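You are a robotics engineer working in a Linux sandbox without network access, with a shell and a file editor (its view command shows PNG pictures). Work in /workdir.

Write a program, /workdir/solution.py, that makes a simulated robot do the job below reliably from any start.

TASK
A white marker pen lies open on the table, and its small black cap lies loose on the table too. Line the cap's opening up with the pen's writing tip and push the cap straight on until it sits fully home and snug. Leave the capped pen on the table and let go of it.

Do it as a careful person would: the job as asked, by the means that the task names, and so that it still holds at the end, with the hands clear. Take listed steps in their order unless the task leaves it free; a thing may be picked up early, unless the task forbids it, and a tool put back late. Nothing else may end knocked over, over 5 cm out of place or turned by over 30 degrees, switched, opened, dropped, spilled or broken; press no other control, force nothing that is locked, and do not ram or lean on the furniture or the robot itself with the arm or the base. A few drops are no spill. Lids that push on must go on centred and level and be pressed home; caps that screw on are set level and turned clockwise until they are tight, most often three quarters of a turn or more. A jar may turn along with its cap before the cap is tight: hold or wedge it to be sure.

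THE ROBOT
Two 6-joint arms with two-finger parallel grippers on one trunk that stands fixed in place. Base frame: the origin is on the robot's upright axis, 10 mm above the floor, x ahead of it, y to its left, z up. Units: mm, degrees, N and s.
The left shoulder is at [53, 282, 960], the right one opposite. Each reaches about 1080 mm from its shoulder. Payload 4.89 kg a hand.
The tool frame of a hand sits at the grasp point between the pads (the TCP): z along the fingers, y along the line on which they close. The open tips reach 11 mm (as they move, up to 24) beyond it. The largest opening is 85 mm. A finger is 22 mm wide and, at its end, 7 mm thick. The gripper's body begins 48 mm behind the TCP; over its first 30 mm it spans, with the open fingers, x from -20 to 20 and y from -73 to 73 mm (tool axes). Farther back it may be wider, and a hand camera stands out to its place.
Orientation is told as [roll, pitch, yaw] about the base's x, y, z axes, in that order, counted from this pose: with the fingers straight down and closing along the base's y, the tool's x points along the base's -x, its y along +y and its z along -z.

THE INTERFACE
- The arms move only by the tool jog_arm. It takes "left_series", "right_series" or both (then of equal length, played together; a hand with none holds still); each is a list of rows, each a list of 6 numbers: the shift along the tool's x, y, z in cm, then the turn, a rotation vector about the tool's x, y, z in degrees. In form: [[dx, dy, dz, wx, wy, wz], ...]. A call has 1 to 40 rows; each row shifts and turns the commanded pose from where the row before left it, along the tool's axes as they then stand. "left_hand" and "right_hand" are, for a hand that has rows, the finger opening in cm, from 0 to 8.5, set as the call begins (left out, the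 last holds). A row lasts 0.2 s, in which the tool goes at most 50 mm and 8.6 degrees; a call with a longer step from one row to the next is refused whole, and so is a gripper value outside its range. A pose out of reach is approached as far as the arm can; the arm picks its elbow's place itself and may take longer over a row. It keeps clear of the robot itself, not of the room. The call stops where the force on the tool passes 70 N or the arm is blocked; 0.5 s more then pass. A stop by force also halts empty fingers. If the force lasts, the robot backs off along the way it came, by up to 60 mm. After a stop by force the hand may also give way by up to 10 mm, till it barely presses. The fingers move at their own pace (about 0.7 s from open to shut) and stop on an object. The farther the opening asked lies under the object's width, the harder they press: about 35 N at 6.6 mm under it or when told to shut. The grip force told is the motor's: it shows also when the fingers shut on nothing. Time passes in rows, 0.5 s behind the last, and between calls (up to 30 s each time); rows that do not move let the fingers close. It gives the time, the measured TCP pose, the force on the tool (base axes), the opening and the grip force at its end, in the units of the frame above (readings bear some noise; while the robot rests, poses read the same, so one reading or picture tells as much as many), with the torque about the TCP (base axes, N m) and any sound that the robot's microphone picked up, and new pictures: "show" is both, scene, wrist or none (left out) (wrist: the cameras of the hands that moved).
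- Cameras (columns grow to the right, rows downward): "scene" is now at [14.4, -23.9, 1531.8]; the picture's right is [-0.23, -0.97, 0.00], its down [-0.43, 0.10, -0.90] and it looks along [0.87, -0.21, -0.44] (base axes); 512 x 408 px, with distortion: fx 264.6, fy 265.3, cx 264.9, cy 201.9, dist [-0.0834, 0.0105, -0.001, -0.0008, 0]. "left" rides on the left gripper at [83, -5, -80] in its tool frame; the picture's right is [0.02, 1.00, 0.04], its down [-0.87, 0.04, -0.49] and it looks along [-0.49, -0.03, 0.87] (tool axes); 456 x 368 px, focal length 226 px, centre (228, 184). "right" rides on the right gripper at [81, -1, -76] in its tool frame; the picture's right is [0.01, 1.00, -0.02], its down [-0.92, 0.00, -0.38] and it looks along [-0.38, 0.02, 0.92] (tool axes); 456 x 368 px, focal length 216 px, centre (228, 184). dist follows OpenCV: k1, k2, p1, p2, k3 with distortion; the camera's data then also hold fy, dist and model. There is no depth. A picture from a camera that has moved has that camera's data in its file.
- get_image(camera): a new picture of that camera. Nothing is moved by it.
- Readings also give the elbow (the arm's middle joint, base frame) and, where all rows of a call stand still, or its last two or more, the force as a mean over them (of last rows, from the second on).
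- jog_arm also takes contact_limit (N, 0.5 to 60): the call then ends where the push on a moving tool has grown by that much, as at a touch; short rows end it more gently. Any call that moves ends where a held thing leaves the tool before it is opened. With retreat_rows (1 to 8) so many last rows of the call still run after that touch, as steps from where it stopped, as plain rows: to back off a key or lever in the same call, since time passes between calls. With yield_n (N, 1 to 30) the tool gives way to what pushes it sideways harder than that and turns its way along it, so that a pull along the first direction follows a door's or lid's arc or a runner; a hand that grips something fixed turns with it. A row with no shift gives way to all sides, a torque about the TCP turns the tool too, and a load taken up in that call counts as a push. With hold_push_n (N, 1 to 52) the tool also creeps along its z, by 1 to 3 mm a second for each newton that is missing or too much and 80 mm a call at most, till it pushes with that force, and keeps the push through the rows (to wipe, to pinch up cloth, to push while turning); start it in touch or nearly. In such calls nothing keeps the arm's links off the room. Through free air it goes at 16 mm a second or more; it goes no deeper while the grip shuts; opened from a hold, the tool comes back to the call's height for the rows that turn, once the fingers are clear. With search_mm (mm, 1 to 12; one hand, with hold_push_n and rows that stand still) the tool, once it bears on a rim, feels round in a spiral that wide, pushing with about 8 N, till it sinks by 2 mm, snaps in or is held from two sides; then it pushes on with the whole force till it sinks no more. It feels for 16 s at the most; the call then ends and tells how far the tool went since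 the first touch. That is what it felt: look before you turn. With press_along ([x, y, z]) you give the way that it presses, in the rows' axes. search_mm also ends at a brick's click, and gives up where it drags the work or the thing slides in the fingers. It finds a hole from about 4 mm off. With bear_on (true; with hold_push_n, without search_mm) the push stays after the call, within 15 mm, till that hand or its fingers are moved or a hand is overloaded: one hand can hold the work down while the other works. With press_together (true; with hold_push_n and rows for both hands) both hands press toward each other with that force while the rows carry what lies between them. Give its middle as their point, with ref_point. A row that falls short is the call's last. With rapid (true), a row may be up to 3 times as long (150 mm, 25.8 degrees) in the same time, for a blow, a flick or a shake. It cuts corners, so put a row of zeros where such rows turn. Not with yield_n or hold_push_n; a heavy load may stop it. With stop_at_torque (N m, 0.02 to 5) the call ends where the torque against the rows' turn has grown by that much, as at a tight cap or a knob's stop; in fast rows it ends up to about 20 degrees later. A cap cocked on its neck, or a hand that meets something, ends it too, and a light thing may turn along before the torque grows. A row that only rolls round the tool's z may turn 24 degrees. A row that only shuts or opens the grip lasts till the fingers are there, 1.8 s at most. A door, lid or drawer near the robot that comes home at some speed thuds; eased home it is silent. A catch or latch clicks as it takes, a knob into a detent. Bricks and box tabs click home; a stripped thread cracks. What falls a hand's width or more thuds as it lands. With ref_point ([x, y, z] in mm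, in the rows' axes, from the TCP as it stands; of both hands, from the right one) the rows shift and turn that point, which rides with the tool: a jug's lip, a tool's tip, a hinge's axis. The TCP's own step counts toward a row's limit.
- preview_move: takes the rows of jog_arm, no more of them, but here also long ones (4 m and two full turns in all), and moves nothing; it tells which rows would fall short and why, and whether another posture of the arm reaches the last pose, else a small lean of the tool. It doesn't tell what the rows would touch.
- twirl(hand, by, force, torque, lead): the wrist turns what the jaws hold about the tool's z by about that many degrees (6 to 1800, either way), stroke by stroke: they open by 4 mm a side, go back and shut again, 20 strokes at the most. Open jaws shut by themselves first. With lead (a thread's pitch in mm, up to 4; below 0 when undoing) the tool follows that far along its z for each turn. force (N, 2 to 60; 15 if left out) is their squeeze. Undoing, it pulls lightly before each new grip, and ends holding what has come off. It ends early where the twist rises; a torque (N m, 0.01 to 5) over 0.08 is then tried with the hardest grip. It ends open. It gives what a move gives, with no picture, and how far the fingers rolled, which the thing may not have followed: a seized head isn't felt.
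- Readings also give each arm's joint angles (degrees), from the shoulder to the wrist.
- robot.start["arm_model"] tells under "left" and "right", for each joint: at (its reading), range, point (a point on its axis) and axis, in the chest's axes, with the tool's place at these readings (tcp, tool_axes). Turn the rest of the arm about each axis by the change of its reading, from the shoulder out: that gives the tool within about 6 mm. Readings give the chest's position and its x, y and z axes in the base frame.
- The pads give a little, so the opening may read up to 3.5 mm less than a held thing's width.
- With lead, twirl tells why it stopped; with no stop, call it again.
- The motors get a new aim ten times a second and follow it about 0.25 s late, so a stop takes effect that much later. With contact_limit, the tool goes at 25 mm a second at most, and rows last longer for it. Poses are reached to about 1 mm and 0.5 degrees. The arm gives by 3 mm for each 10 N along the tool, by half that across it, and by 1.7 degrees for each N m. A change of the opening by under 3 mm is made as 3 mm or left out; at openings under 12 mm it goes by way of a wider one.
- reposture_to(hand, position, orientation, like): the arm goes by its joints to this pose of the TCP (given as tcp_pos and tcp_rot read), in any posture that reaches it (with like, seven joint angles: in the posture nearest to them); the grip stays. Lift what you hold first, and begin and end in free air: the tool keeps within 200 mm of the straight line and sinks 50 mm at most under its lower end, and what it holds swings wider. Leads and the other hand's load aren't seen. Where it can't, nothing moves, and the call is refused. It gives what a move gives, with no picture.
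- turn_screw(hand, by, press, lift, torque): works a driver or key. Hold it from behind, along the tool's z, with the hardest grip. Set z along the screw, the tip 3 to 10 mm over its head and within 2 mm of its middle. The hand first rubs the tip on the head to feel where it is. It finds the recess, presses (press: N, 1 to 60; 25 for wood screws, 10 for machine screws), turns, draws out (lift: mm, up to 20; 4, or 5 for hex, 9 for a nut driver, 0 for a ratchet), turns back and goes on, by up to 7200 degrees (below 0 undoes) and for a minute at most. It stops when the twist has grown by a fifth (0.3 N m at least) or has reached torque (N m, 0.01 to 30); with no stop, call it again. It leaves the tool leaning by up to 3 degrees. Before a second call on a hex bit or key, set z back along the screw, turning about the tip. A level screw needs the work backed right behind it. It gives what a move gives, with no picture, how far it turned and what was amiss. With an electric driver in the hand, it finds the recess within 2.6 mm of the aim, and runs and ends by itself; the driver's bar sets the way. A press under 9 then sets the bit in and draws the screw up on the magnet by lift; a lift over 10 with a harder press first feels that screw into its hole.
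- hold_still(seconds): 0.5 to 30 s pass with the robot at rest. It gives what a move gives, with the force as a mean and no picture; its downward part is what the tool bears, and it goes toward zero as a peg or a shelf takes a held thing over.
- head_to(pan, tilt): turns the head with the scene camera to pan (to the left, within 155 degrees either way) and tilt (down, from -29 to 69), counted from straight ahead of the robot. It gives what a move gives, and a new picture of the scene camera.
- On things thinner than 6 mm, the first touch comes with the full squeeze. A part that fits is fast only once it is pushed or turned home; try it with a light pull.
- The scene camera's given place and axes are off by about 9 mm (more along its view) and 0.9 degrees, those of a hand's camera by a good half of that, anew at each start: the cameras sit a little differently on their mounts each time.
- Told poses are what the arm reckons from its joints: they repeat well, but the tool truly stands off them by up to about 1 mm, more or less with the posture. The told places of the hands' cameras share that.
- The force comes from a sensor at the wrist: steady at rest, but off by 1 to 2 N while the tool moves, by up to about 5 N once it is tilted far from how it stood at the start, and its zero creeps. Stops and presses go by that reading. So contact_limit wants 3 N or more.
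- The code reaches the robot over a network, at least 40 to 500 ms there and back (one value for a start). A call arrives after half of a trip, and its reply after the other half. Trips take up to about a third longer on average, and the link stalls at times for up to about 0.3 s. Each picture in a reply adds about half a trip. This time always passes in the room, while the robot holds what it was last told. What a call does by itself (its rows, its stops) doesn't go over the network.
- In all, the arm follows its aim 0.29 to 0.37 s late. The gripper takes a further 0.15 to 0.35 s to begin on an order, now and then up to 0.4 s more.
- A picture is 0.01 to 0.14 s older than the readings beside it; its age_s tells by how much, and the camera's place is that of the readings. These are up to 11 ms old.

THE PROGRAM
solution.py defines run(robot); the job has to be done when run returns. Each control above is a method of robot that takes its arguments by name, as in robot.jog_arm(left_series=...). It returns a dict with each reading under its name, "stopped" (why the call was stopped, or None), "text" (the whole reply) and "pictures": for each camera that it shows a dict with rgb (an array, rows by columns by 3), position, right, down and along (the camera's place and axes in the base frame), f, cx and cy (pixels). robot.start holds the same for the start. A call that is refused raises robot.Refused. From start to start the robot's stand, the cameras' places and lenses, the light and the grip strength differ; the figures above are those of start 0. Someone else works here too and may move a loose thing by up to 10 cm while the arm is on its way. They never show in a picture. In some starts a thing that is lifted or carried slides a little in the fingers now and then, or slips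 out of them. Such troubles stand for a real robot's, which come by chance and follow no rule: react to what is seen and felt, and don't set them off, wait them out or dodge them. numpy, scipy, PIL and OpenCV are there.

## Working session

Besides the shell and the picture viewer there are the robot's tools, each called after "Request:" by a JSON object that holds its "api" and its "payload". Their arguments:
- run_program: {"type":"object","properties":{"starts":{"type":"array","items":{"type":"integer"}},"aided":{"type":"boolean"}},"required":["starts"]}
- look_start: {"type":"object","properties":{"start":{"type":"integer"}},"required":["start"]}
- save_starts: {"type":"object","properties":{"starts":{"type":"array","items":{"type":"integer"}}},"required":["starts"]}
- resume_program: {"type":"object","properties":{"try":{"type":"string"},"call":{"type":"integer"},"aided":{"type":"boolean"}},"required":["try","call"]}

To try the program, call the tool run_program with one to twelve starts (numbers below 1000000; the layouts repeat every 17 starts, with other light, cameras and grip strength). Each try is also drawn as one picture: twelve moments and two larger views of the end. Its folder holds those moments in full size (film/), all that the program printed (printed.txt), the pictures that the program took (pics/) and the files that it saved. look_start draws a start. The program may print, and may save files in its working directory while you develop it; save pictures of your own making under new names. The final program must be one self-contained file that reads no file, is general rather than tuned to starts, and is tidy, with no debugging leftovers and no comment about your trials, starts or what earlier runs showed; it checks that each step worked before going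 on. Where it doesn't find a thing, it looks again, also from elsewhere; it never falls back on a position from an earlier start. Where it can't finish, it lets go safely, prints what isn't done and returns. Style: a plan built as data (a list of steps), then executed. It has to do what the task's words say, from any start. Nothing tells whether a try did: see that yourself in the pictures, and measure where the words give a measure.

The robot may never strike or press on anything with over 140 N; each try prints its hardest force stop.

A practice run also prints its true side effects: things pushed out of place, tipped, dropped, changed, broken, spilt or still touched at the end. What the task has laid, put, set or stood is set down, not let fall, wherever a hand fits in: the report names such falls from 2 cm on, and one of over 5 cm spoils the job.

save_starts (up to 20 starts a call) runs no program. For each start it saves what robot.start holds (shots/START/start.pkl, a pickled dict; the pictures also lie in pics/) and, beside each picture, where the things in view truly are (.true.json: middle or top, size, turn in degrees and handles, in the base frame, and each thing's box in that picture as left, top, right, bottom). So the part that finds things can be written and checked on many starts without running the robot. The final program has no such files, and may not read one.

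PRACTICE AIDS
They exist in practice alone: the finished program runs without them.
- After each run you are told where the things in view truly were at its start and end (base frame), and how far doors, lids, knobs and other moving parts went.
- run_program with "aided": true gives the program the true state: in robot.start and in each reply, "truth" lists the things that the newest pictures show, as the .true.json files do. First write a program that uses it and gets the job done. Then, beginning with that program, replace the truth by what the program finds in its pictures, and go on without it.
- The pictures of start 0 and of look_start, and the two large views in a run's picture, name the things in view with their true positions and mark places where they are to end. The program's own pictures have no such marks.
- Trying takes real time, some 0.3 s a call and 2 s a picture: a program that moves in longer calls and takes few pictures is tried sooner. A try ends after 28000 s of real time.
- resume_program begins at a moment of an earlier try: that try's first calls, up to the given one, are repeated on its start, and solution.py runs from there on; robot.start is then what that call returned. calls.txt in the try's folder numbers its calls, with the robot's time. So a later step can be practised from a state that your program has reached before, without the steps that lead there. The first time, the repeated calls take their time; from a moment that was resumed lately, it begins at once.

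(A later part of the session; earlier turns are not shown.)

```bash
cd /workdir && cat lib1.py && cat t_vis.py && cat solution.py | sed -n 1,400p
```

```text
import numpy as np, pickle
from scipy.spatial.transform import Rotation as Rot
np.set_printoptions(precision=1,suppress=True,linewidth=200)
R0=np.diag([-1.,1.,-1.]); Z=np.array([0,0,1.])
def rpy(r): return Rot.from_euler('xyz',r,degrees=True).as_matrix()@R0
def hd(y): return np.array([np.cos(np.radians(y)),np.sin(np.radians(y)),0])
def truth(o): return {t['name']:t for t in o.get('truth',[])}
def extra(o): return [l for l in o['text'].split('\n') if not l.startswith(('left_','right_','chest','head ','time','left joints','right joints'))]
def rel(o):
    T=truth(o)
    s=' '.join(f"{k[7:]} {t['centre']} y{t['yaw']} t{t['tilt']}" for k,t in T.items())
    if len(T)==2: s+=' D%.1f'%np.linalg.norm(np.array(T['marker pen']['centre'])-T['marker cap']['centre'])
    return s
def pinch(lean,depth):
    t=np.radians(max(abs(lean),1)); s=1 if lean<0 else -1
    a=-depth*np.tan(t); b=min(depth/np.tan(t),22/np.cos(t)+a); m=(a+b)/2
    return np.array([s*(11-m*np.cos(t)-depth*np.sin(t)),0,24+m*np.sin(t)-depth*np.cos(t)])
def P(point,yaw,lean,tool=(0,0,0)):
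    r=[0,lean,yaw]; return np.r_[np.array(point)-rpy(r)@tool,r]
class Bot:
    def __init__(s,robot):
        s.r=robot; s.st=dict(robot.start); s.log=[robot.start]; s.aim={h:s.meas(h) for h in('left','right')}
    def meas(s,h): return np.r_[s.st[h+'_tcp_pos'],s.st[h+'_tcp_rot']]
    def move(s,goals,step=35,tag='',quiet=False,**kw):
        n=1
        for h,g in goals.items():
            d=g-s.aim[h]; n=max(n,np.linalg.norm(d[:3])/step,np.linalg.norm(d[3:])/7)
        n=int(min(40,np.ceil(n))); a={}
        for h,g in goals.items():
            w=np.linspace(s.aim[h],g,n+1)
            a[h+'_series']=[np.r_[rpy(u[3:]).T@(v-u)[:3]/10,Rot.from_matrix(rpy(u[3:]).T@rpy(v[3:])).as_rotvec(degrees=True)].tolist() for u,v in zip(w,w[1:])]
        o=s.r.jog_arm(**a,**kw); s.st.update(o); o['tag']=tag; s.log.append(o)
        for h,g in goals.items():
            s.aim[h]=s.meas(h) if o['stopped'] else g.copy()
            if not quiet: print(tag,round(o['time_s'],1),h[0],s.meas(h),'err',s.meas(h)-g,'F',o[h+'_force'],'gap',o[h+'_finger_gap'],o[h+'_grasp_force'])
        if not quiet and (extra(o) or kw.get('show')): print('    ',[e[:90] for e in extra(o)],rel(o))
        return o
    def by(s,d,**kw): return s.move({h:s.aim[h]+np.r_[v,0,0,0] for h,v in d.items()},**kw)
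    def grip(s,g,**kw): return s.by({h:Z*0 for h in g},**{h+'_hand':v/10 for h,v in g.items()},**kw)
    def save(s): pickle.dump(s.log,open('log.pkl','wb'))
def up(h): return np.array([0,0,h,0,0,0.])
import pickle,glob,time
from vis import *
from lib1 import truth
for d in sorted(glob.glob('runs/006*')):
    L=pickle.load(open(d+'/log.pkl','rb'))
    tz=truth(L[0])['marker cap']['centre'][2]-20
    t=time.time(); r=find_cap_in_space([View(L[1]['pictures']['left']),View(L[1]['pictures']['right']),View(L[0]['pictures']['scene'])])
    print(d,r and (r[0].point-truth(L[0])['marker cap']['centre'],round(r[1]-tz,1),r[0].upright,round(r[0].quality,1)),round(time.time()-t,1))
    for o in L[1:]:
      if o['tag'] in('survey','hover','look','end'):
        s=''
        for k,p in o.get('pictures',{}).items():
            v=View(p); T=truth(o); c=np.array(T['marker cap']['centre']); pc=np.array(T['marker pen']['centre'])
            yaw=T['marker pen']['yaw']+90 if o['tag'] in('survey','hover') else -90.
            sh=pc+heading(yaw)*33.5
            a=find_cap(v,tz,c,400); b=find_pen(v,tz,sh,400)
            s+=f" |{k[0]} cap "+(f"{(a.point-c)[:2].round()}{'U' if a.upright else 'L'} q{a.quality:.1f}" if a else '-')+' pen '+(f"{(b.point-sh)[:2].round()} {wrap(b.yaw-yaw):.0f} q{b.quality:.1f}" if b else '-')
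        print('  ',o['tag'],s)
import numpy as np, pickle
from scipy.spatial.transform import Rotation as Rot
np.set_printoptions(precision=1,suppress=True,linewidth=200)
R0=np.diag([-1.,1.,-1.]); Z=np.array([0,0,1.])
def rpy(r): return Rot.from_euler('xyz',r,degrees=True).as_matrix()@R0
def hd(y): return np.array([np.cos(np.radians(y)),np.sin(np.radians(y)),0])
def truth(o): return {t['name']:t for t in o.get('truth',[])}
def extra(o): return [l for l in o['text'].split('\n') if not l.startswith(('left_','right_','chest','head ','time','left joints','right joints'))]
def rel(o):
    T=truth(o)
    s=' '.join(f"{k[7:]} {t['centre']} y{t['yaw']} t{t['tilt']}" for k,t in T.items())
    if len(T)==2: s+=' D%.1f'%np.linalg.norm(np.array(T['marker pen']['centre'])-T['marker cap']['centre'])
    return s
def pinch(lean,depth):
    t=np.radians(max(abs(lean),1)); s=1 if lean<0 else -1
    a=-depth*np.tan(t); b=min(depth/np.tan(t),22/np.cos(t)+a); m=(a+b)/2
    return np.array([s*(11-m*np.cos(t)-depth*np.sin(t)),0,24+m*np.sin(t)-depth*np.cos(t)])
def P(point,yaw,lean,tool=(0,0,0)):
    r=[0,lean,yaw]; return np.r_[np.array(point)-rpy(r)@tool,r]
class Bot:
    def __init__(s,robot):
        s.r=robot; s.st=dict(robot.start); s.log=[robot.start]; s.aim={h:s.meas(h) for h in('left','right')}
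    def meas(s,h): return np.r_[s.st[h+'_tcp_pos'],s.st[h+'_tcp_rot']]
    def move(s,goals,step=35,tag='',quiet=False,**kw):
        n=1
        for h,g in goals.items():
            d=g-s.aim[h]; n=max(n,np.linalg.norm(d[:3])/step,np.linalg.norm(d[3:])/7)
        n=int(min(40,np.ceil(n))); a={}
        for h,g in goals.items():
            w=np.linspace(s.aim[h],g,n+1)
            a[h+'_series']=[np.r_[rpy(u[3:]).T@(v-u)[:3]/10,Rot.from_matrix(rpy(u[3:]).T@rpy(v[3:])).as_rotvec(degrees=True)].tolist() for u,v in zip(w,w[1:])]
        o=s.r.jog_arm(**a,**kw); s.st.update(o); o['tag']=tag; s.log.append(o)
        for h,g in goals.items():
            s.aim[h]=s.meas(h) if o['stopped'] else g.copy()
            if not quiet: print(tag,round(o['time_s'],1),h[0],s.meas(h),'err',s.meas(h)-g,'F',o[h+'_force'],'gap',o[h+'_finger_gap'],o[h+'_grasp_force'])
        if not quiet and (extra(o) or kw.get('show')): print('    ',[e[:90] for e in extra(o)],rel(o))
        return o
    def by(s,d,**kw): return s.move({h:s.aim[h]+np.r_[v,0,0,0] for h,v in d.items()},**kw)
    def grip(s,g,**kw): return s.by({h:Z*0 for h in g},**{h+'_hand':v/10 for h,v in g.items()},**kw)
    def save(s): pickle.dump(s.log,open('log.pkl','wb'))
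def up(h): return np.array([0,0,h,0,0,0.])
def run(robot):
    b=Bot(robot)
    import sys,contextlib
    with open('out.txt','w') as f, contextlib.redirect_stdout(f):
        try: go(b,robot)
        finally: b.save()
def go(b,robot):
    T=truth(robot.start)
    pen=np.array(T['marker pen']['centre']); cap=np.array(T['marker cap']['centre']); tz=cap[2]-8
    rear=pen+[0,61.5,0]
    r=[-7.5,0,0]
    cL=np.r_[rear+[0,4,-3]-rpy(r)@[0,42.5,11],r]
    fR=P(cap+[0,-26,0],-90,15,[11,0,24])
    b.move({'left':cL+up(35),'right':fR+up(35)},left_hand=8.5,right_hand=0,step=12)
    b.move({'left':cL+up(6),'right':fR},step=8,tag='fists',show='both')
    b.by({'left':-Z*12},step=1.2,contact_limit=4,tag='touch')
    b.by({'left':Z*1.5})
    b.by({'left':[0,-6,0]},step=2)
    b.by({'left':-Z*4.5},show='wrist')
    b.by({'right':[0,12,0]},step=1.5,contact_limit=4,tag='touch',show='both')
    x0=b.meas('right')[0]-b.meas('left')[0]; z0=b.meas('right')[2]
    for i in range(24):
        ex=b.meas('right')[0]-b.meas('left')[0]-x0
        o=b.by({'left':[0,-1.1,0],'right':[-ex*.5,.9,0]},quiet=True)
        print(i,o['right_force'],o['left_force'],o['left_tcp_pos'],o['right_tcp_pos'],o['left_finger_gap'],extra(o),rel(o))
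        if o['right_force'][1]<-52: break
    b.by({'left':[0,28,0],'right':[0,-26,0]},step=3)
    o=b.by({'left':Z*50,'right':Z*50},step=12,show='wrist',tag='end')
```

```bash
cd /workdir && ls runs/006_start4 runs/007_start4 && cat runs/007_start4/out.txt | cut -c1-260 | head -70; cat runs/006_start0/calls.txt | head -80
```

```text
runs/006_start4:
calls.txt
film
film.png
log.pkl
pics
printed.txt
solution.py

runs/007_start4:
calls.txt
film
film.png
log.pkl
out.txt
pics
printed.txt
solution.py
 67.6 l [788.4 -31.7 856.4  -7.2  -0.1   0. ] err [-0.6  0.5 -0.1  0.3 -0.1  0. ] F [-0.7, -0.8, 0.6] gap 85.0 0.0
 67.6 r [ 788.5 -155.4  863.4    0.1   15.   -90. ] err [ 0.5 -0.6  0.1  0.1  0.   0. ] F [-0.5, 0.7, -0.6] gap 0.0 19.4
fists 69.5 l [788.7 -31.7 827.5  -7.2  -0.1  -0.1] err [-0.3  0.5  0.   0.3 -0.1 -0.1] F [-0.5, -0.2, 0.2] gap 85.0 0.1
fists 69.5 r [ 788.9 -155.1  828.     0.    15.   -90. ] err [ 0.9 -0.3 -0.3  0.   0.   0. ] F [0.4, -0.3, -0.3] gap 0.0 19.0
     [] pen [789.0, -57.0, 808.0] y179.0 t90 cap [788.0, -112.0, 808.0] y-180.0 t90 D55.0
touch 72.6 l [789.  -32.1 820.9  -7.5  -0.1  -0.1] err [ 0.   0.1  5.4  0.  -0.1 -0.1] F [-0.4, -0.6, 0.3] gap 85.0 0.1
     ['stopped in row 10 (left hand): the force on the tool changed by as much as was asked; the '] pen [789.0, -57.0, 808.0] y179.0 t90 cap [788.0, -112.0, 808.0] y180.0 t90 D55.0
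 73.7 l [789.  -31.9 821.7  -7.6  -0.2  -0.1] err [ 0.   0.2 -0.7 -0.1 -0.1  0. ] F [-0.4, -0.4, -0.2] gap 85.0 0.1
 75.2 l [788.9 -37.5 822.   -7.6  -0.2  -0.1] err [-0.1  0.6 -0.4 -0.1 -0.1  0. ] F [-0.8, -0.2, 1.0] gap 85.0 0.0
 76.2 l [789.4 -37.7 820.5  -8.   -0.3  -0.1] err [ 0.4  0.4  2.6 -0.5 -0.2  0. ] F [-0.8, 0.7, 5.6] gap 85.4 0.1
     [] pen [789.0, -58.0, 808.0] y179.0 t90 cap [788.0, -113.0, 808.0] y179.0 t90 D55.0
touch 78.6 r [ 788.7 -148.9  828.1    0.    14.9  -90. ] err [ 0.7 -6.1 -0.2  0.  -0.1  0. ] F [0.0, -0.6, -0.1] gap 0.0 14.6
     ['stopped in row 7 (right hand): the force on the tool changed by as much as was asked; the '] pen [790.0, -57.0, 808.0] y179.0 t90 cap [789.0, -112.0, 808.0] y-180.0 t90 D55.0
0 [0.2, -2.6, -0.3] [-0.9, 3.5, 2.4] [790.2, -37.0, 820.4] [789.2, -149.0, 828.2] 85.4 [] pen [790.0, -57.0, 808.0] y179.0 t90 cap [789.0, -112.0, 808.0] y180.0 t90 D55.0
1 [-0.1, -5.5, -0.4] [-0.1, 5.2, 2.0] [789.7, -37.3, 820.6] [789.0, -149.0, 828.2] 85.0 [] pen [790.0, -57.0, 808.0] y178.0 t90 cap [789.0, -112.0, 808.0] y-179.0 t90 D55.0
2 [0.1, -6.4, -0.1] [-0.7, 7.6, 2.3] [789.7, -37.8, 820.5] [789.0, -149.2, 828.2] 85.4 [] pen [790.0, -58.0, 808.0] y179.0 t90 cap [789.0, -113.0, 808.0] y-179.0 t90 D55.0
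3 [0.0, -8.9, 0.0] [-0.7, 10.3, 2.1] [790.3, -37.8, 820.7] [788.9, -149.2, 828.2] 85.4 [] pen [790.0, -58.0, 808.0] y178.0 t90 cap [789.0, -113.0, 808.0] y-179.0 t90 D55.0
4 [-0.3, -10.3, 0.1] [-0.7, 11.6, 3.2] [790.2, -37.7, 820.5] [789.1, -149.0, 828.2] 85.4 [] pen [790.0, -58.0, 808.0] y178.0 t90 cap [789.0, -112.0, 808.0] y-180.0 t90 D54.0
5 [0.1, -13.5, 0.9] [-0.5, 14.2, 2.0] [790.8, -37.7, 820.7] [789.1, -148.8, 828.3] 85.4 [] pen [791.0, -58.0, 808.0] y178.0 t90 cap [789.0, -112.0, 808.0] y-180.0 t90 D54.0
6 [-0.3, -16.7, 0.4] [-0.7, 18.1, 2.2] [790.8, -38.1, 820.8] [789.4, -148.7, 828.3] 85.4 [] pen [791.0, -58.0, 808.0] y177.0 t91 cap [789.0, -113.0, 808.0] y-179.0 t90 D55.0
7 [-0.4, -16.9, 0.2] [-0.9, 18.7, 1.9] [790.9, -38.3, 820.8] [789.5, -148.7, 828.3] 85.4 [] pen [791.0, -58.0, 808.0] y177.0 t91 cap [790.0, -113.0, 808.0] y-179.0 t90 D55.0
8 [-0.4, -21.3, 0.8] [-0.2, 21.0, 2.3] [791.0, -38.5, 820.9] [789.9, -148.8, 828.5] 85.4 [] pen [791.0, -58.0, 809.0] y177.0 t91 cap [790.0, -113.0, 808.0] y-178.0 t90 D55.0
9 [0.0, -22.5, 0.6] [-1.4, 23.9, 2.4] [791.9, -39.1, 821.1] [790.0, -149.1, 828.5] 85.4 [] pen [792.0, -58.0, 809.0] y177.0 t91 cap [790.0, -113.0, 808.0] y-179.0 t90 D55.0
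10 [-0.3, -25.1, 0.7] [-0.5, 26.0, 3.5] [791.8, -39.1, 821.0] [790.1, -149.0, 828.5] 85.4 [] pen [792.0, -58.0, 809.0] y177.0 t91 cap [790.0, -113.0, 808.0] y-179.0 t90 D55.0
11 [-0.3, -27.6, 0.4] [-1.2, 29.0, 3.1] [792.3, -39.3, 821.1] [790.9, -149.1, 828.4] 85.4 [] pen [792.0, -59.0, 809.0] y176.0 t91 cap [791.0, -113.0, 808.0] y-179.0 t90 D54.0
12 [0.7, -30.4, 0.0] [-1.0, 31.0, 3.4] [792.6, -39.3, 821.0] [791.6, -149.2, 828.3] 85.4 [] pen [792.0, -59.0, 809.0] y176.0 t91 cap [791.0, -113.0, 808.0] y-178.0 t90 D54.0
13 [-0.3, -33.5, -0.1] [-1.4, 33.2, 3.6] [792.6, -39.3, 821.1] [791.6, -149.1, 828.4] 85.4 [] pen [792.0, -59.0, 809.0] y176.0 t91 cap [791.0, -113.0, 808.0] y-178.0 t90 D54.0
14 [-0.2, -33.6, -0.1] [-0.5, 35.8, 3.5] [792.6, -39.4, 821.1] [791.7, -149.1, 828.4] 85.4 [] pen [792.0, -59.0, 809.0] y176.0 t91 cap [792.0, -113.0, 808.0] y-178.0 t90 D54.0
15 [-1.1, -36.7, 0.5] [-1.7, 38.8, 5.6] [792.9, -39.7, 821.1] [792.1, -149.2, 828.4] 85.4 [] pen [793.0, -59.0, 809.0] y176.0 t91 cap [792.0, -114.0, 808.0] y-178.0 t90 D55.0
16 [-1.1, -39.7, 0.4] [-1.4, 41.3, 4.8] [792.8, -40.0, 821.0] [792.1, -149.2, 828.4] 85.4 [] pen [793.0, -59.0, 809.0] y176.0 t91 cap [792.0, -114.0, 808.0] y-178.0 t90 D55.0
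17 [-0.1, -42.3, 0.3] [-0.8, 43.7, 4.6] [792.7, -40.1, 821.2] [792.1, -149.2, 828.5] 85.4 [] pen [793.0, -59.0, 809.0] y175.0 t91 cap [792.0, -114.0, 808.0] y-179.0 t90 D55.0
18 [-1.8, -44.9, 0.0] [-1.6, 45.3, 5.9] [793.1, -41.2, 821.4] [792.2, -149.3, 828.6] 86.2 ['heard: snap'] pen [793.0, -60.0, 809.0] y176.0 t91 cap [792.0, -114.0, 808.0] y179.0 t90 D54.0
19 [-0.3, -46.3, 0.1] [-0.6, 46.0, 4.7] [792.9, -41.2, 821.5] [792.2, -149.3, 828.6] 85.4 [] pen [793.0, -60.0, 809.0] y176.0 t91 cap [792.0, -114.0, 808.0] y-180.0 t90 D54.0
20 [1.7, -48.6, -0.4] [-1.8, 49.8, 5.3] [793.2, -41.3, 821.7] [792.2, -149.3, 828.7] 86.2 [] pen [793.0, -60.0, 809.0] y175.0 t91 cap [792.0, -114.0, 808.0] y-179.0 t90 D54.0
21 [0.4, -50.9, -0.3] [-2.4, 52.7, 5.9] [793.3, -41.5, 821.6] [792.3, -149.3, 828.7] 86.2 [] pen [793.0, -61.0, 809.0] y175.0 t91 cap [792.0, -114.0, 808.0] y-179.0 t90 D53.0
22 [-1.2, -53.4, -0.3] [-1.7, 54.6, 5.2] [793.5, -41.6, 821.9] [792.4, -149.4, 828.8] 86.2 [] pen [793.0, -61.0, 809.0] y175.0 t92 cap [793.0, -114.0, 808.0] y-177.0 t90 D53.0
 107.2 l [789.9 -34.3 820.6  -8.   -0.3  -0.1] err [ 0.9  1.1  2.7 -0.5 -0.2  0. ] F [-0.1, -0.4, 0.7] gap 85.0 0.2
 107.2 r [ 789.8 -153.7  829.9    0.    15.   -90. ] err [0.  0.5 1.8 0.  0.1 0. ] F [-0.5, 0.5, -0.1] gap 0.0 19.0
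end 109.0 l [789.5 -33.9 870.5  -7.9  -0.3  -0.1] err [ 0.5  1.5  2.6 -0.4 -0.2  0. ] F [0.2, -0.8, 0.2] gap 85.0 0.1
end 109.0 r [ 789.4 -153.4  879.6    0.    14.9  -90. ] err [-0.4  0.8  1.5  0.   0.   0. ] F [-0.2, 0.4, -1.2] gap 0.0 19.9
     [] pen [791.0, -58.0, 808.0] y179.0 t90 cap [791.0, -112.0, 808.0] y-1.0 t90 D54.0
1 1.4 s jog_arm
2 5.2 s jog_arm
3 6.8 s jog_arm
4 8.5 s jog_arm
5 10.6 s jog_arm
6 11.7 s jog_arm
7 13.4 s jog_arm
8 14.9 s jog_arm
9 19.6 s jog_arm
10 20.9 s jog_arm
11 22.6 s jog_arm
12 25.0 s jog_arm
13 26.1 s jog_arm
14 28.0 s jog_arm
15 29.9 s jog_arm
16 31.8 s jog_arm
17 34.2 s jog_arm
18 35.4 s jog_arm
19 37.1 s jog_arm
20 38.2 s jog_arm
21 43.2 s jog_arm
22 44.3 s jog_arm
23 45.4 s jog_arm
24 46.5 s jog_arm
25 47.6 s jog_arm
26 48.7 s jog_arm
27 49.9 s jog_arm
28 50.9 s jog_arm
29 52.0 s jog_arm
30 53.2 s jog_arm
31 54.3 s jog_arm
32 55.4 s jog_arm
33 56.5 s jog_arm
34 57.6 s jog_arm
35 58.7 s jog_arm
36 59.8 s jog_arm
37 60.9 s jog_arm
38 62.6 s jog_arm
39 64.4 s jog_arm
40 66.3 s jog_arm
```

```bash
cd /workdir && ls runs/006_start0/*; cat runs/006_start0/printed.txt | cut -c1-250 | head -120
```

```text
runs/006_start0/calls.txt
runs/006_start0/film.png
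runs/006_start0/log.pkl
runs/006_start0/printed.txt
runs/006_start0/solution.py

runs/006_start0/film:
00_0s.png
01_5s.png
02_11s.png
03_20s.png
04_25s.png
05_32s.png
06_43s.png
07_49s.png
08_54s.png
09_60s.png
10_66s.png
11_67s.png

runs/006_start0/pics:
000_left.json
000_left.png
000_right.json
000_right.png
000_scene.json
000_scene.png
001_left.json
001_left.png
001_right.json
001_right.png
002_left.json
002_left.png
002_right.json
002_right.png
019_right.json
019_right.png
026_right.json
026_right.png
048_left.json
048_left.png
048_right.json
048_right.png
050_left.json
050_left.png
050_right.json
050_right.png
survey 1.4 l [ 584.2  260.3 1092.5   -0.1  -15.     0. ] err [ 0.1  0.  -0.2 -0.1  0.   0. ] F [-0.7, 0.1, 0.3] gap 85.0 0.1
survey 1.4 r [ 500.1 -253.3 1088.3    0.2  -15.     0. ] err [-0.2 -0.3  0.2  0.2  0.   0. ] F [0.0, 0.8, -0.7] gap 85.0 0.1
     [] pen [894.0, 56.0, 798.0] y-95.0 t90 cap [812.0, -149.0, 810.0] y-159.0 t0 D221.1
hover 5.2 l [863.5  58.3 886.8   0.3 -14.9  -4.8] err [-0.5 -0.3 -0.4  0.3  0.1  0.2] F [-0.7, 0.9, 0.1] gap 35.1 0.1
hover 5.2 r [ 799.6 -149.1  894.6    0.1  -34.8   -0.2] err [ 0.4 -0.1 -0.1  0.1  0.2 -0.2] F [-0.4, 0.6, -1.4] gap 40.6 0.0
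     [] pen [894.0, 56.0, 798.0] y-95.0 t90 cap [812.0, -149.0, 810.0] y-159.0 t0 D221.1
 6.8 l [863.4  58.3 847.    0.3 -15.   -4.8] err [-0.6 -0.3 -0.2  0.3  0.   0.2] F [-0.3, 0.8, 0.7] gap 35.1 0.1
 6.8 r [ 798.5 -148.8  869.3    0.1  -34.9   -0.2] err [-0.7  0.2 -0.4  0.1  0.1 -0.2] F [-0.3, 0.7, -0.7] gap 40.6 0.1
down 8.5 l [863.8  58.3 820.8   0.2 -15.   -4.8] err [-0.2 -0.3 -0.4  0.2  0.   0.2] F [-0.5, 0.5, 0.4] gap 35.1 0.0
down 8.5 r [ 799.1 -149.1  824.7    0.1  -34.8   -0.2] err [-0.1 -0.1 -0.   0.1  0.2 -0.2] F [0.0, 0.8, -1.2] gap 40.6 0.1
touch 10.6 l [863.4  58.4 816.    0.2 -15.   -4.8] err [-0.6 -0.2  8.8  0.2  0.   0.2] F [-0.2, 0.4, 0.8] gap 35.1 0.0
     ['stopped in row 6 (left hand): the force on the tool changed by as much as was asked; the c'] pen [894.0, 56.0, 798.0] y-95.0 t90 cap [812.0, -149.0, 810.0] y-159.0 t0 D221.1
 11.7 l [863.4  58.3 818.1   0.2 -15.   -4.8] err [ 0.  -0.1  0.1  0.   0.   0. ] F [-0.4, 0.1, 0.0] gap 35.1 0.0
shut 13.4 l [863.4  58.3 818.1   0.2 -15.   -5.3] err [ 0.  -0.1  0.1  0.   0.  -0.5] F [-0.2, 0.7, 0.0] gap 15.6 35.1
shut 13.4 r [ 799.1 -149.1  825.     0.1  -34.9   -0.2] err [-0.1 -0.1  0.3  0.1  0.1 -0.2] F [-0.1, 0.6, -1.1] gap 15.6 34.8
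lift 14.9 l [864.1  58.1 843.1   0.2 -15.   -5.3] err [ 0.7 -0.3  0.1  0.   0.  -0.5] F [-0.4, 0.7, 0.1] gap 15.6 34.8
lift 14.9 r [ 799.2 -149.1  850.2    0.1  -34.8   -0.2] err [-0.  -0.1  0.5  0.1  0.2 -0.2] F [0.0, 0.6, -1.9] gap 15.6 35.1
pen [895.0, 56.0, 823.0] y-95.0 t90 cap [812.0, -149.0, 835.0] y-159.0 t0 D221.5
carry 19.6 l [791.2  45.3 842.1  -0.2 -15.2 -90.3] err [ 1.2  0.1 -0.1 -0.2 -0.2 -0.3] F [-0.4, -0.2, -0.5] gap 15.6 34.6
carry 19.6 r [ 790.  -106.1  841.4   -0.2   54.9  -90.5] err [ 0.   0.1  0.6 -0.2 -0.1 -0.5] F [-0.1, 1.0, 1.2] gap 15.6 34.7
pen [791.0, 15.0, 822.0] y-179.0 t90 cap [790.0, -91.0, 829.0] y179.0 t90 D106.2
 20.9 l [790.7  45.5 825.4  -0.1 -15.3 -90.2] err [ 0.7  0.3  0.2 -0.1 -0.3 -0.2] F [-0.8, -0.7, 1.0] gap 15.6 35.1
 20.9 r [ 790.  -106.4  818.3   -0.2   54.9  -90.4] err [ 0.  -0.2  0.5 -0.2 -0.1 -0.4] F [0.0, 1.0, 1.7] gap 15.6 34.9
 22.6 l [790.8  45.2 818.   -0.1 -15.2 -90.2] err [ 0.8  0.   0.8 -0.1 -0.2 -0.2] F [-0.8, 0.7, 2.0] gap 15.6 34.6
touch 25.0 r [ 790.1 -106.1  813.    -0.1   54.9  -90.4] err [ 0.1  0.1  9.2 -0.1 -0.1 -0.4] F [0.1, 1.5, 2.2] gap 15.6 34.6
     ['stopped in row 8 (right hand): the force on the tool changed by as much as was asked; the '] pen [790.0, 15.0, 798.0] y180.0 t90 cap [790.0, -91.0, 800.0] y179.0 t90 D106.0
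 26.1 r [ 790.1 -106.1  813.1   -0.1   54.9  -90.4] err [ 0.   0.  -0.6  0.   0.   0. ] F [-0.2, 1.4, 1.8] gap 15.6 34.9
open 28.0 r [ 790.  -106.3  813.8   -0.1   54.9  -90.4] err [-0.1 -0.2  0.1  0.   0.   0. ] F [-0.2, 1.1, 1.3] gap 34.7 0.1
look 29.9 r [ 789.8 -102.7  857.7    0.2   22.3  -89.8] err [-0.2 -0.4  0.1  0.2  0.3  0.2] F [-0.1, 0.7, 0.5] gap 34.7 0.1
     [] pen [790.0, 15.0, 798.0] y180.0 t90 cap [793.0, -90.0, 798.0] y180.0 t90 D105.0
 31.8 r [793.  -95.5 821.2   0.2  22.3 -89.8] err [ 0.   0.3 -0.4  0.2  0.3  0.2] F [0.0, 0.4, 0.6] gap 34.7 0.1
touch 34.2 r [793.3 -95.4 815.5   0.2  22.3 -89.8] err [0.3 0.4 7.9 0.2 0.3 0.2] F [-0.2, 0.8, 1.6] gap 34.7 0.2
     ['stopped in row 8 (right hand): the force on the tool changed by as much as was asked; the '] pen [791.0, 15.0, 798.0] y180.0 t90 cap [793.0, -90.0, 798.0] y180.0 t90 D105.0
 35.4 r [793.2 -95.5 817.6   0.2  22.3 -89.8] err [-0.1 -0.1  0.1  0.   0.   0. ] F [0.0, 0.6, 0.4] gap 34.7 0.1
shut 37.1 r [793.2 -95.5 817.7   0.2  22.3 -89.8] err [-0.1 -0.1  0.2  0.   0.   0. ] F [0.0, 0.7, 0.2] gap 15.6 34.7
line 38.2 r [790.9 -96.1 817.7   0.2  22.3 -89.8] err [ 0.1 -0.7  0.2  0.   0.   0. ] F [0.0, 0.7, 0.4] gap 15.6 35.2
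     [] pen [791.0, 15.0, 798.0] y180.0 t90 cap [791.0, -91.0, 798.0] y-180.0 t90 D106.0
slide 43.2 r [791.2 -43.7 817.8   0.2  21.9 -89.9] err [  0.4 -23.3   0.3   0.   -0.4  -0.1] F [0.1, 0.0, 0.5] gap 15.6 34.3
     ['stopped in row 20 (right hand): the force on the tool changed by as much as was asked; the'] pen [791.0, 17.0, 798.0] y-180.0 t90 cap [791.0, -38.0, 799.0] y177.0 t90 D55.0
0 [0.7, -2.5, 0.4] [-1.1, 3.2, 0.4] 90.9 [] pen [791.0, 17.0, 798.0] y180.0 t90 cap [791.0, -38.0, 799.0] y175.0 t90 D55.0
1 [0.4, -4.7, 0.3] [-1.1, 5.6, 0.7] 90.9 [] pen [791.0, 16.0, 798.0] y179.0 t90 cap [791.0, -39.0, 799.0] y174.0 t89 D55.0
2 [-0.1, -6.9, 0.5] [-0.2, 7.8, 0.8] 90.7 [] pen [791.0, 16.0, 798.0] y179.0 t90 cap [791.0, -39.0, 799.0] y173.0 t89 D55.0
3 [-0.3, -9.5, 0.6] [-0.8, 10.9, 1.0] 90.6 [] pen [792.0, 16.0, 798.0] y178.0 t90 cap [792.0, -39.0, 799.0] y172.0 t89 D55.0
4 [-0.6, -12.4, 0.5] [-0.3, 12.8, 0.8] 90.5 [] pen [792.0, 16.0, 799.0] y178.0 t90 cap [792.0, -39.0, 799.0] y170.0 t89 D55.0
5 [-0.7, -15.1, 0.5] [-0.5, 15.4, 1.4] 90.0 [] pen [792.0, 16.0, 799.0] y177.0 t90 cap [792.0, -39.0, 799.0] y169.0 t89 D55.0
6 [0.3, -15.5, 0.3] [-0.8, 17.3, 2.8] 90.0 [] pen [792.0, 16.0, 799.0] y178.0 t90 cap [792.0, -39.0, 799.0] y170.0 t89 D55.0
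7 [-0.4, -18.0, 0.1] [-1.6, 20.3, 3.2] 89.9 [] pen [792.0, 16.0, 799.0] y177.0 t90 cap [792.0, -39.0, 799.0] y170.0 t89 D55.0
8 [0.1, -22.6, 0.3] [-1.6, 23.3, 3.7] 89.6 [] pen [792.0, 16.0, 799.0] y176.0 t91 cap [792.0, -39.0, 799.0] y167.0 t89 D55.0
9 [-0.4, -23.2, 0.4] [-1.9, 24.9, 3.8] 89.5 [] pen [792.0, 16.0, 799.0] y176.0 t91 cap [792.0, -39.0, 799.0] y166.0 t89 D55.0
10 [-1.2, -25.3, 0.5] [-1.0, 25.1, 2.7] 88.7 ['heard: snap'] pen [793.0, 15.0, 799.0] y178.0 t90 cap [793.0, -38.0, 799.0] y171.0 t89 D53.0
11 [-0.1, -28.1, 0.4] [-1.4, 27.5, 3.0] 88.7 [] pen [793.0, 15.0, 798.0] y-180.0 t90 cap [793.0, -38.0, 799.0] y170.0 t89 D53.0
12 [-0.2, -28.3, 0.2] [-1.3, 29.3, 2.2] 88.6 [] pen [793.0, 16.0, 798.0] y180.0 t90 cap [793.0, -38.0, 799.0] y171.0 t89 D54.0
13 [-0.7, -31.1, 0.5] [-0.4, 31.6, 1.4] 88.4 [] pen [793.0, 16.0, 798.0] y-180.0 t90 cap [793.0, -38.0, 799.0] y170.0 t89 D54.0
14 [-1.6, -33.3, 0.7] [-0.4, 33.5, 1.6] 88.1 [] pen [793.0, 16.0, 798.0] y-180.0 t90 cap [793.0, -38.0, 799.0] y171.0 t89 D54.0
15 [0.7, -27.8, 0.4] [-1.0, 30.2, 3.8] 81.4 [] pen [793.0, 13.0, 798.0] y-180.0 t90 cap [793.0, -41.0, 798.0] y179.0 t90 D54.0
relax 62.6 l [791.1  42.2 818.4  -0.2 -14.7 -90.1] err [ 1.1  1.4  1.2 -0.2  0.3 -0.1] F [-0.2, 1.8, 0.8] gap 15.6 35.0
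relax 62.6 r [790.9 -39.8 818.    0.   21.8 -89.8] err [-0.3 -0.4  0.2 -0.2 -0.1  0.1] F [0.2, -0.8, 0.3] gap 15.6 34.3
     [] pen [791.0, 12.0, 799.0] y-179.0 t90 cap [791.0, -42.0, 799.0] y-169.0 t90 D54.0
 64.4 l [791.1  42.2 818.4  -0.3 -15.2 -90.1] err [ 1.1  1.4  1.2 -0.3 -0.2 -0.1] F [-0.4, 0.4, 1.0] gap 34.7 0.0
 64.4 r [790.4 -39.6 817.5   0.1  22.2 -89.8] err [-0.8 -0.2 -0.3 -0.1  0.3  0.1] F [0.0, 0.4, 0.3] gap 34.7 0.1
end 66.3 l [791.3  42.2 868.   -0.3 -15.2 -90.1] err [ 1.3  1.4  0.8 -0.3 -0.2 -0.1] F [-0.4, -0.3, -0.1] gap 34.7 0.0
end 66.3 r [790.7 -39.5 867.6   0.1  22.2 -89.8] err [-0.5 -0.1 -0.2 -0.1  0.3  0.1] F [-0.1, 0.5, -0.2] gap 34.7 0.2
     [] pen [790.0, 11.0, 798.0] y180.0 t90 cap [790.0, -42.0, 798.0] y-180.0 t90 D53.0
SNAP [23.2, 25.3] max 33.3 grip (34.7, 35.1) pen [790.0, 11.0, 798.0] y180.0 t90 cap [790.0, -42.0, 798.0] y-180.0 t90 D53.0
```

View /workdir/start0/pics/000_scene.png

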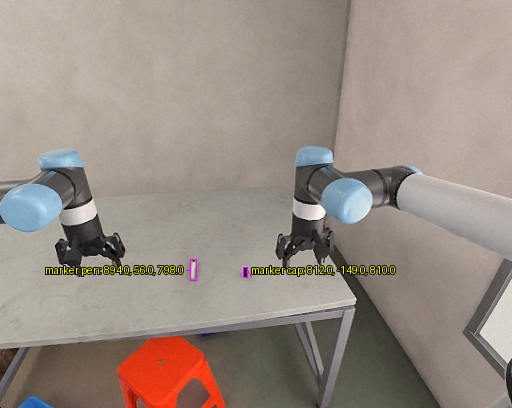

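```bash
cd /workdir && sed -n '/^def run/,$p' runs/006_start0/solution.py; cat sheet.py crop.py; python sheet.py my/s1.png 3 1 runs/006_start0/pics/001_left.png runs/006_start0/pics/001_right.png runs/006_start0/pics/002_left.png runs/006_start0/pics/002_right.png runs/006_start0/pics/019_right.png runs/006_start0/pics/026_right.png runs/006_start0/pics/048_left.png runs/006_start0/pics/048_right.png runs/006_start0/pics/050_right.png
```

```text
def run(robot):
    b=Bot(robot)
    try: go(b,robot)
    finally: b.save()
def go(b,robot):
    T=truth(robot.start)
    pen=np.array(T['marker pen']['centre']); cap=np.array(T['marker cap']['centre']); tz=cap[2]-20
    LL=-15
    b.move({h:np.r_[b.aim[h][:3],0,-15,0] for h in b.aim},show='wrist',tag='survey')
    yaw=T['marker pen']['yaw']+90
    gL=P(pen-hd(yaw)*25,yaw,LL,pinch(LL,6.8)); gR=P(cap+Z*5,0,-35,pinch(55,10))
    o=b.move({'left':gL+up(70),'right':gR+up(70)},left_hand=3.5,right_hand=4,show='wrist',tag='hover')
    T=truth(o); pen=np.array(T['marker pen']['centre']); cap=np.array(T['marker cap']['centre']); yaw=T['marker pen']['yaw']+90
    gL=P(pen-hd(yaw)*25,yaw,LL,pinch(LL,6.8)); gR=P(cap+Z*5,0,-35,pinch(55,10))
    b.move({'left':gL+up(30),'right':gR+up(45)})
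    b.move({'left':gL+up(4),'right':gR},step=12,tag='down')
    b.by({'left':-Z*14},step=1.2,contact_limit=3.5,tag='touch')
    b.by({'left':Z*2})
    b.grip({'left':0,'right':0},tag='shut')
    o=b.by({'left':Z*25,'right':Z*25},step=12,tag='lift'); print(rel(o))
    W=np.array([790,(pen[1]+cap[1])/2,tz+8])   # nib
    pL=P(W+[0,86.5,0],-90,LL,pinch(LL,6.8)); pR=P(W+[0,-50,0],-90,55,pinch(55,10))
    o=b.move({'left':pL+up(25),'right':pR+up(30)},tag='carry'); print(rel(o))
    b.move({'left':pL+up(8),'right':pR+up(7)},step=12)
    b.move({'left':pL},step=2)
    b.by({'right':-Z*14},step=1.2,contact_limit=3.5,tag='touch')
    b.by({'right':Z*.7})
    b.grip({'right':35},tag='open')
    o=b.move({'right':P(W+[0,-50,40],-90,22,pinch(22,6.8))},show='wrist',tag='look')
    cap=np.array(truth(o)['marker cap']['centre'])
    gR=P(cap+[0,0,0],-90,22,pinch(22,6.8))
    b.move({'right':gR+up(4)},step=12)
    b.by({'right':-Z*14},step=1.2,contact_limit=3.5,tag='touch')
    b.by({'right':Z*2})
    o=b.grip({'right':0},tag='shut'); G=o['right_grasp_force'],o['left_grasp_force']
    b.by({'right':[b.meas('left')[0]-b.meas('right')[0],0,0]},tag='line',show='wrist')
    b.by({'right':[0,75,0]},step=3,contact_limit=6,tag='slide')
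    snap=None; F=[];d0=None
    for i in range(30):
        o=b.by({'left':[0,-1,0],'right':[0,1,0]},quiet=True)
        d=o['left_tcp_pos'][1]-o['right_tcp_pos'][1]; d0=d0 or d
        print(i,o['right_force'],o['left_force'],round(d,1),extra(o),rel(o))
        F.append(-o['right_force'][1])
        if extra(o): snap=F[-2:]
        if F[-1]>50 or d0-d>7: break
    k=min(F[-1]*.42,20)
    b.by({'left':[0,k,0],'right':[0,-k,0]},step=3,tag='relax',show='wrist')
    b.grip({'left':35,'right':35})
    o=b.by({'left':Z*50,'right':Z*50},step=12,show='wrist',tag='end')
    print('SNAP',snap,'max',max(F),'grip',G,rel(o))
import sys,glob,numpy as np
from PIL import Image, ImageDraw
out=sys.argv[1]; cols=int(sys.argv[2]); sc=float(sys.argv[3]); fs=sys.argv[4:]
ims=[Image.open(f).convert('RGB') for f in fs]
w=max(i.width for i in ims); h=max(i.height for i in ims); w=int(w*sc);h=int(h*sc)
S=Image.new('RGB',(w*cols,h*((len(ims)+cols-1)//cols)))
for k,(i,f) in enumerate(zip(ims,fs)):
    i=i.resize((int(i.width*sc),int(i.height*sc)),Image.BICUBIC); ImageDraw.Draw(i).text((3,3),f[-38:],fill=(255,0,0))
    S.paste(i,(w*(k%cols),h*(k//cols)))
S.save(out)
import sys,numpy as np
from PIL import Image, ImageDraw
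# crop.py out cols size file:x,y,r[:gain] ...
out=sys.argv[1]; cols=int(sys.argv[2]); n=int(sys.argv[3]); it=sys.argv[4:]
S=Image.new('RGB',(n*cols,n*((len(it)+cols-1)//cols)))
for k,s in enumerate(it):
    p=s.split(':'); x,y,r=map(int,p[1].split(',')); g=float(p[2]) if len(p)>2 else 1
    a=np.array(Image.open(p[0]).convert('RGB').crop((x-r,y-r,x+r,y+r)).resize((n,n),Image.BICUBIC))/255.
    i=Image.fromarray((a**(1/g)*255).astype('uint8')); ImageDraw.Draw(i).text((3,3),p[0][-38:],fill=(255,0,0))
    S.paste(i,(n*(k%cols),n*(k//cols)))
S.save(out)
```

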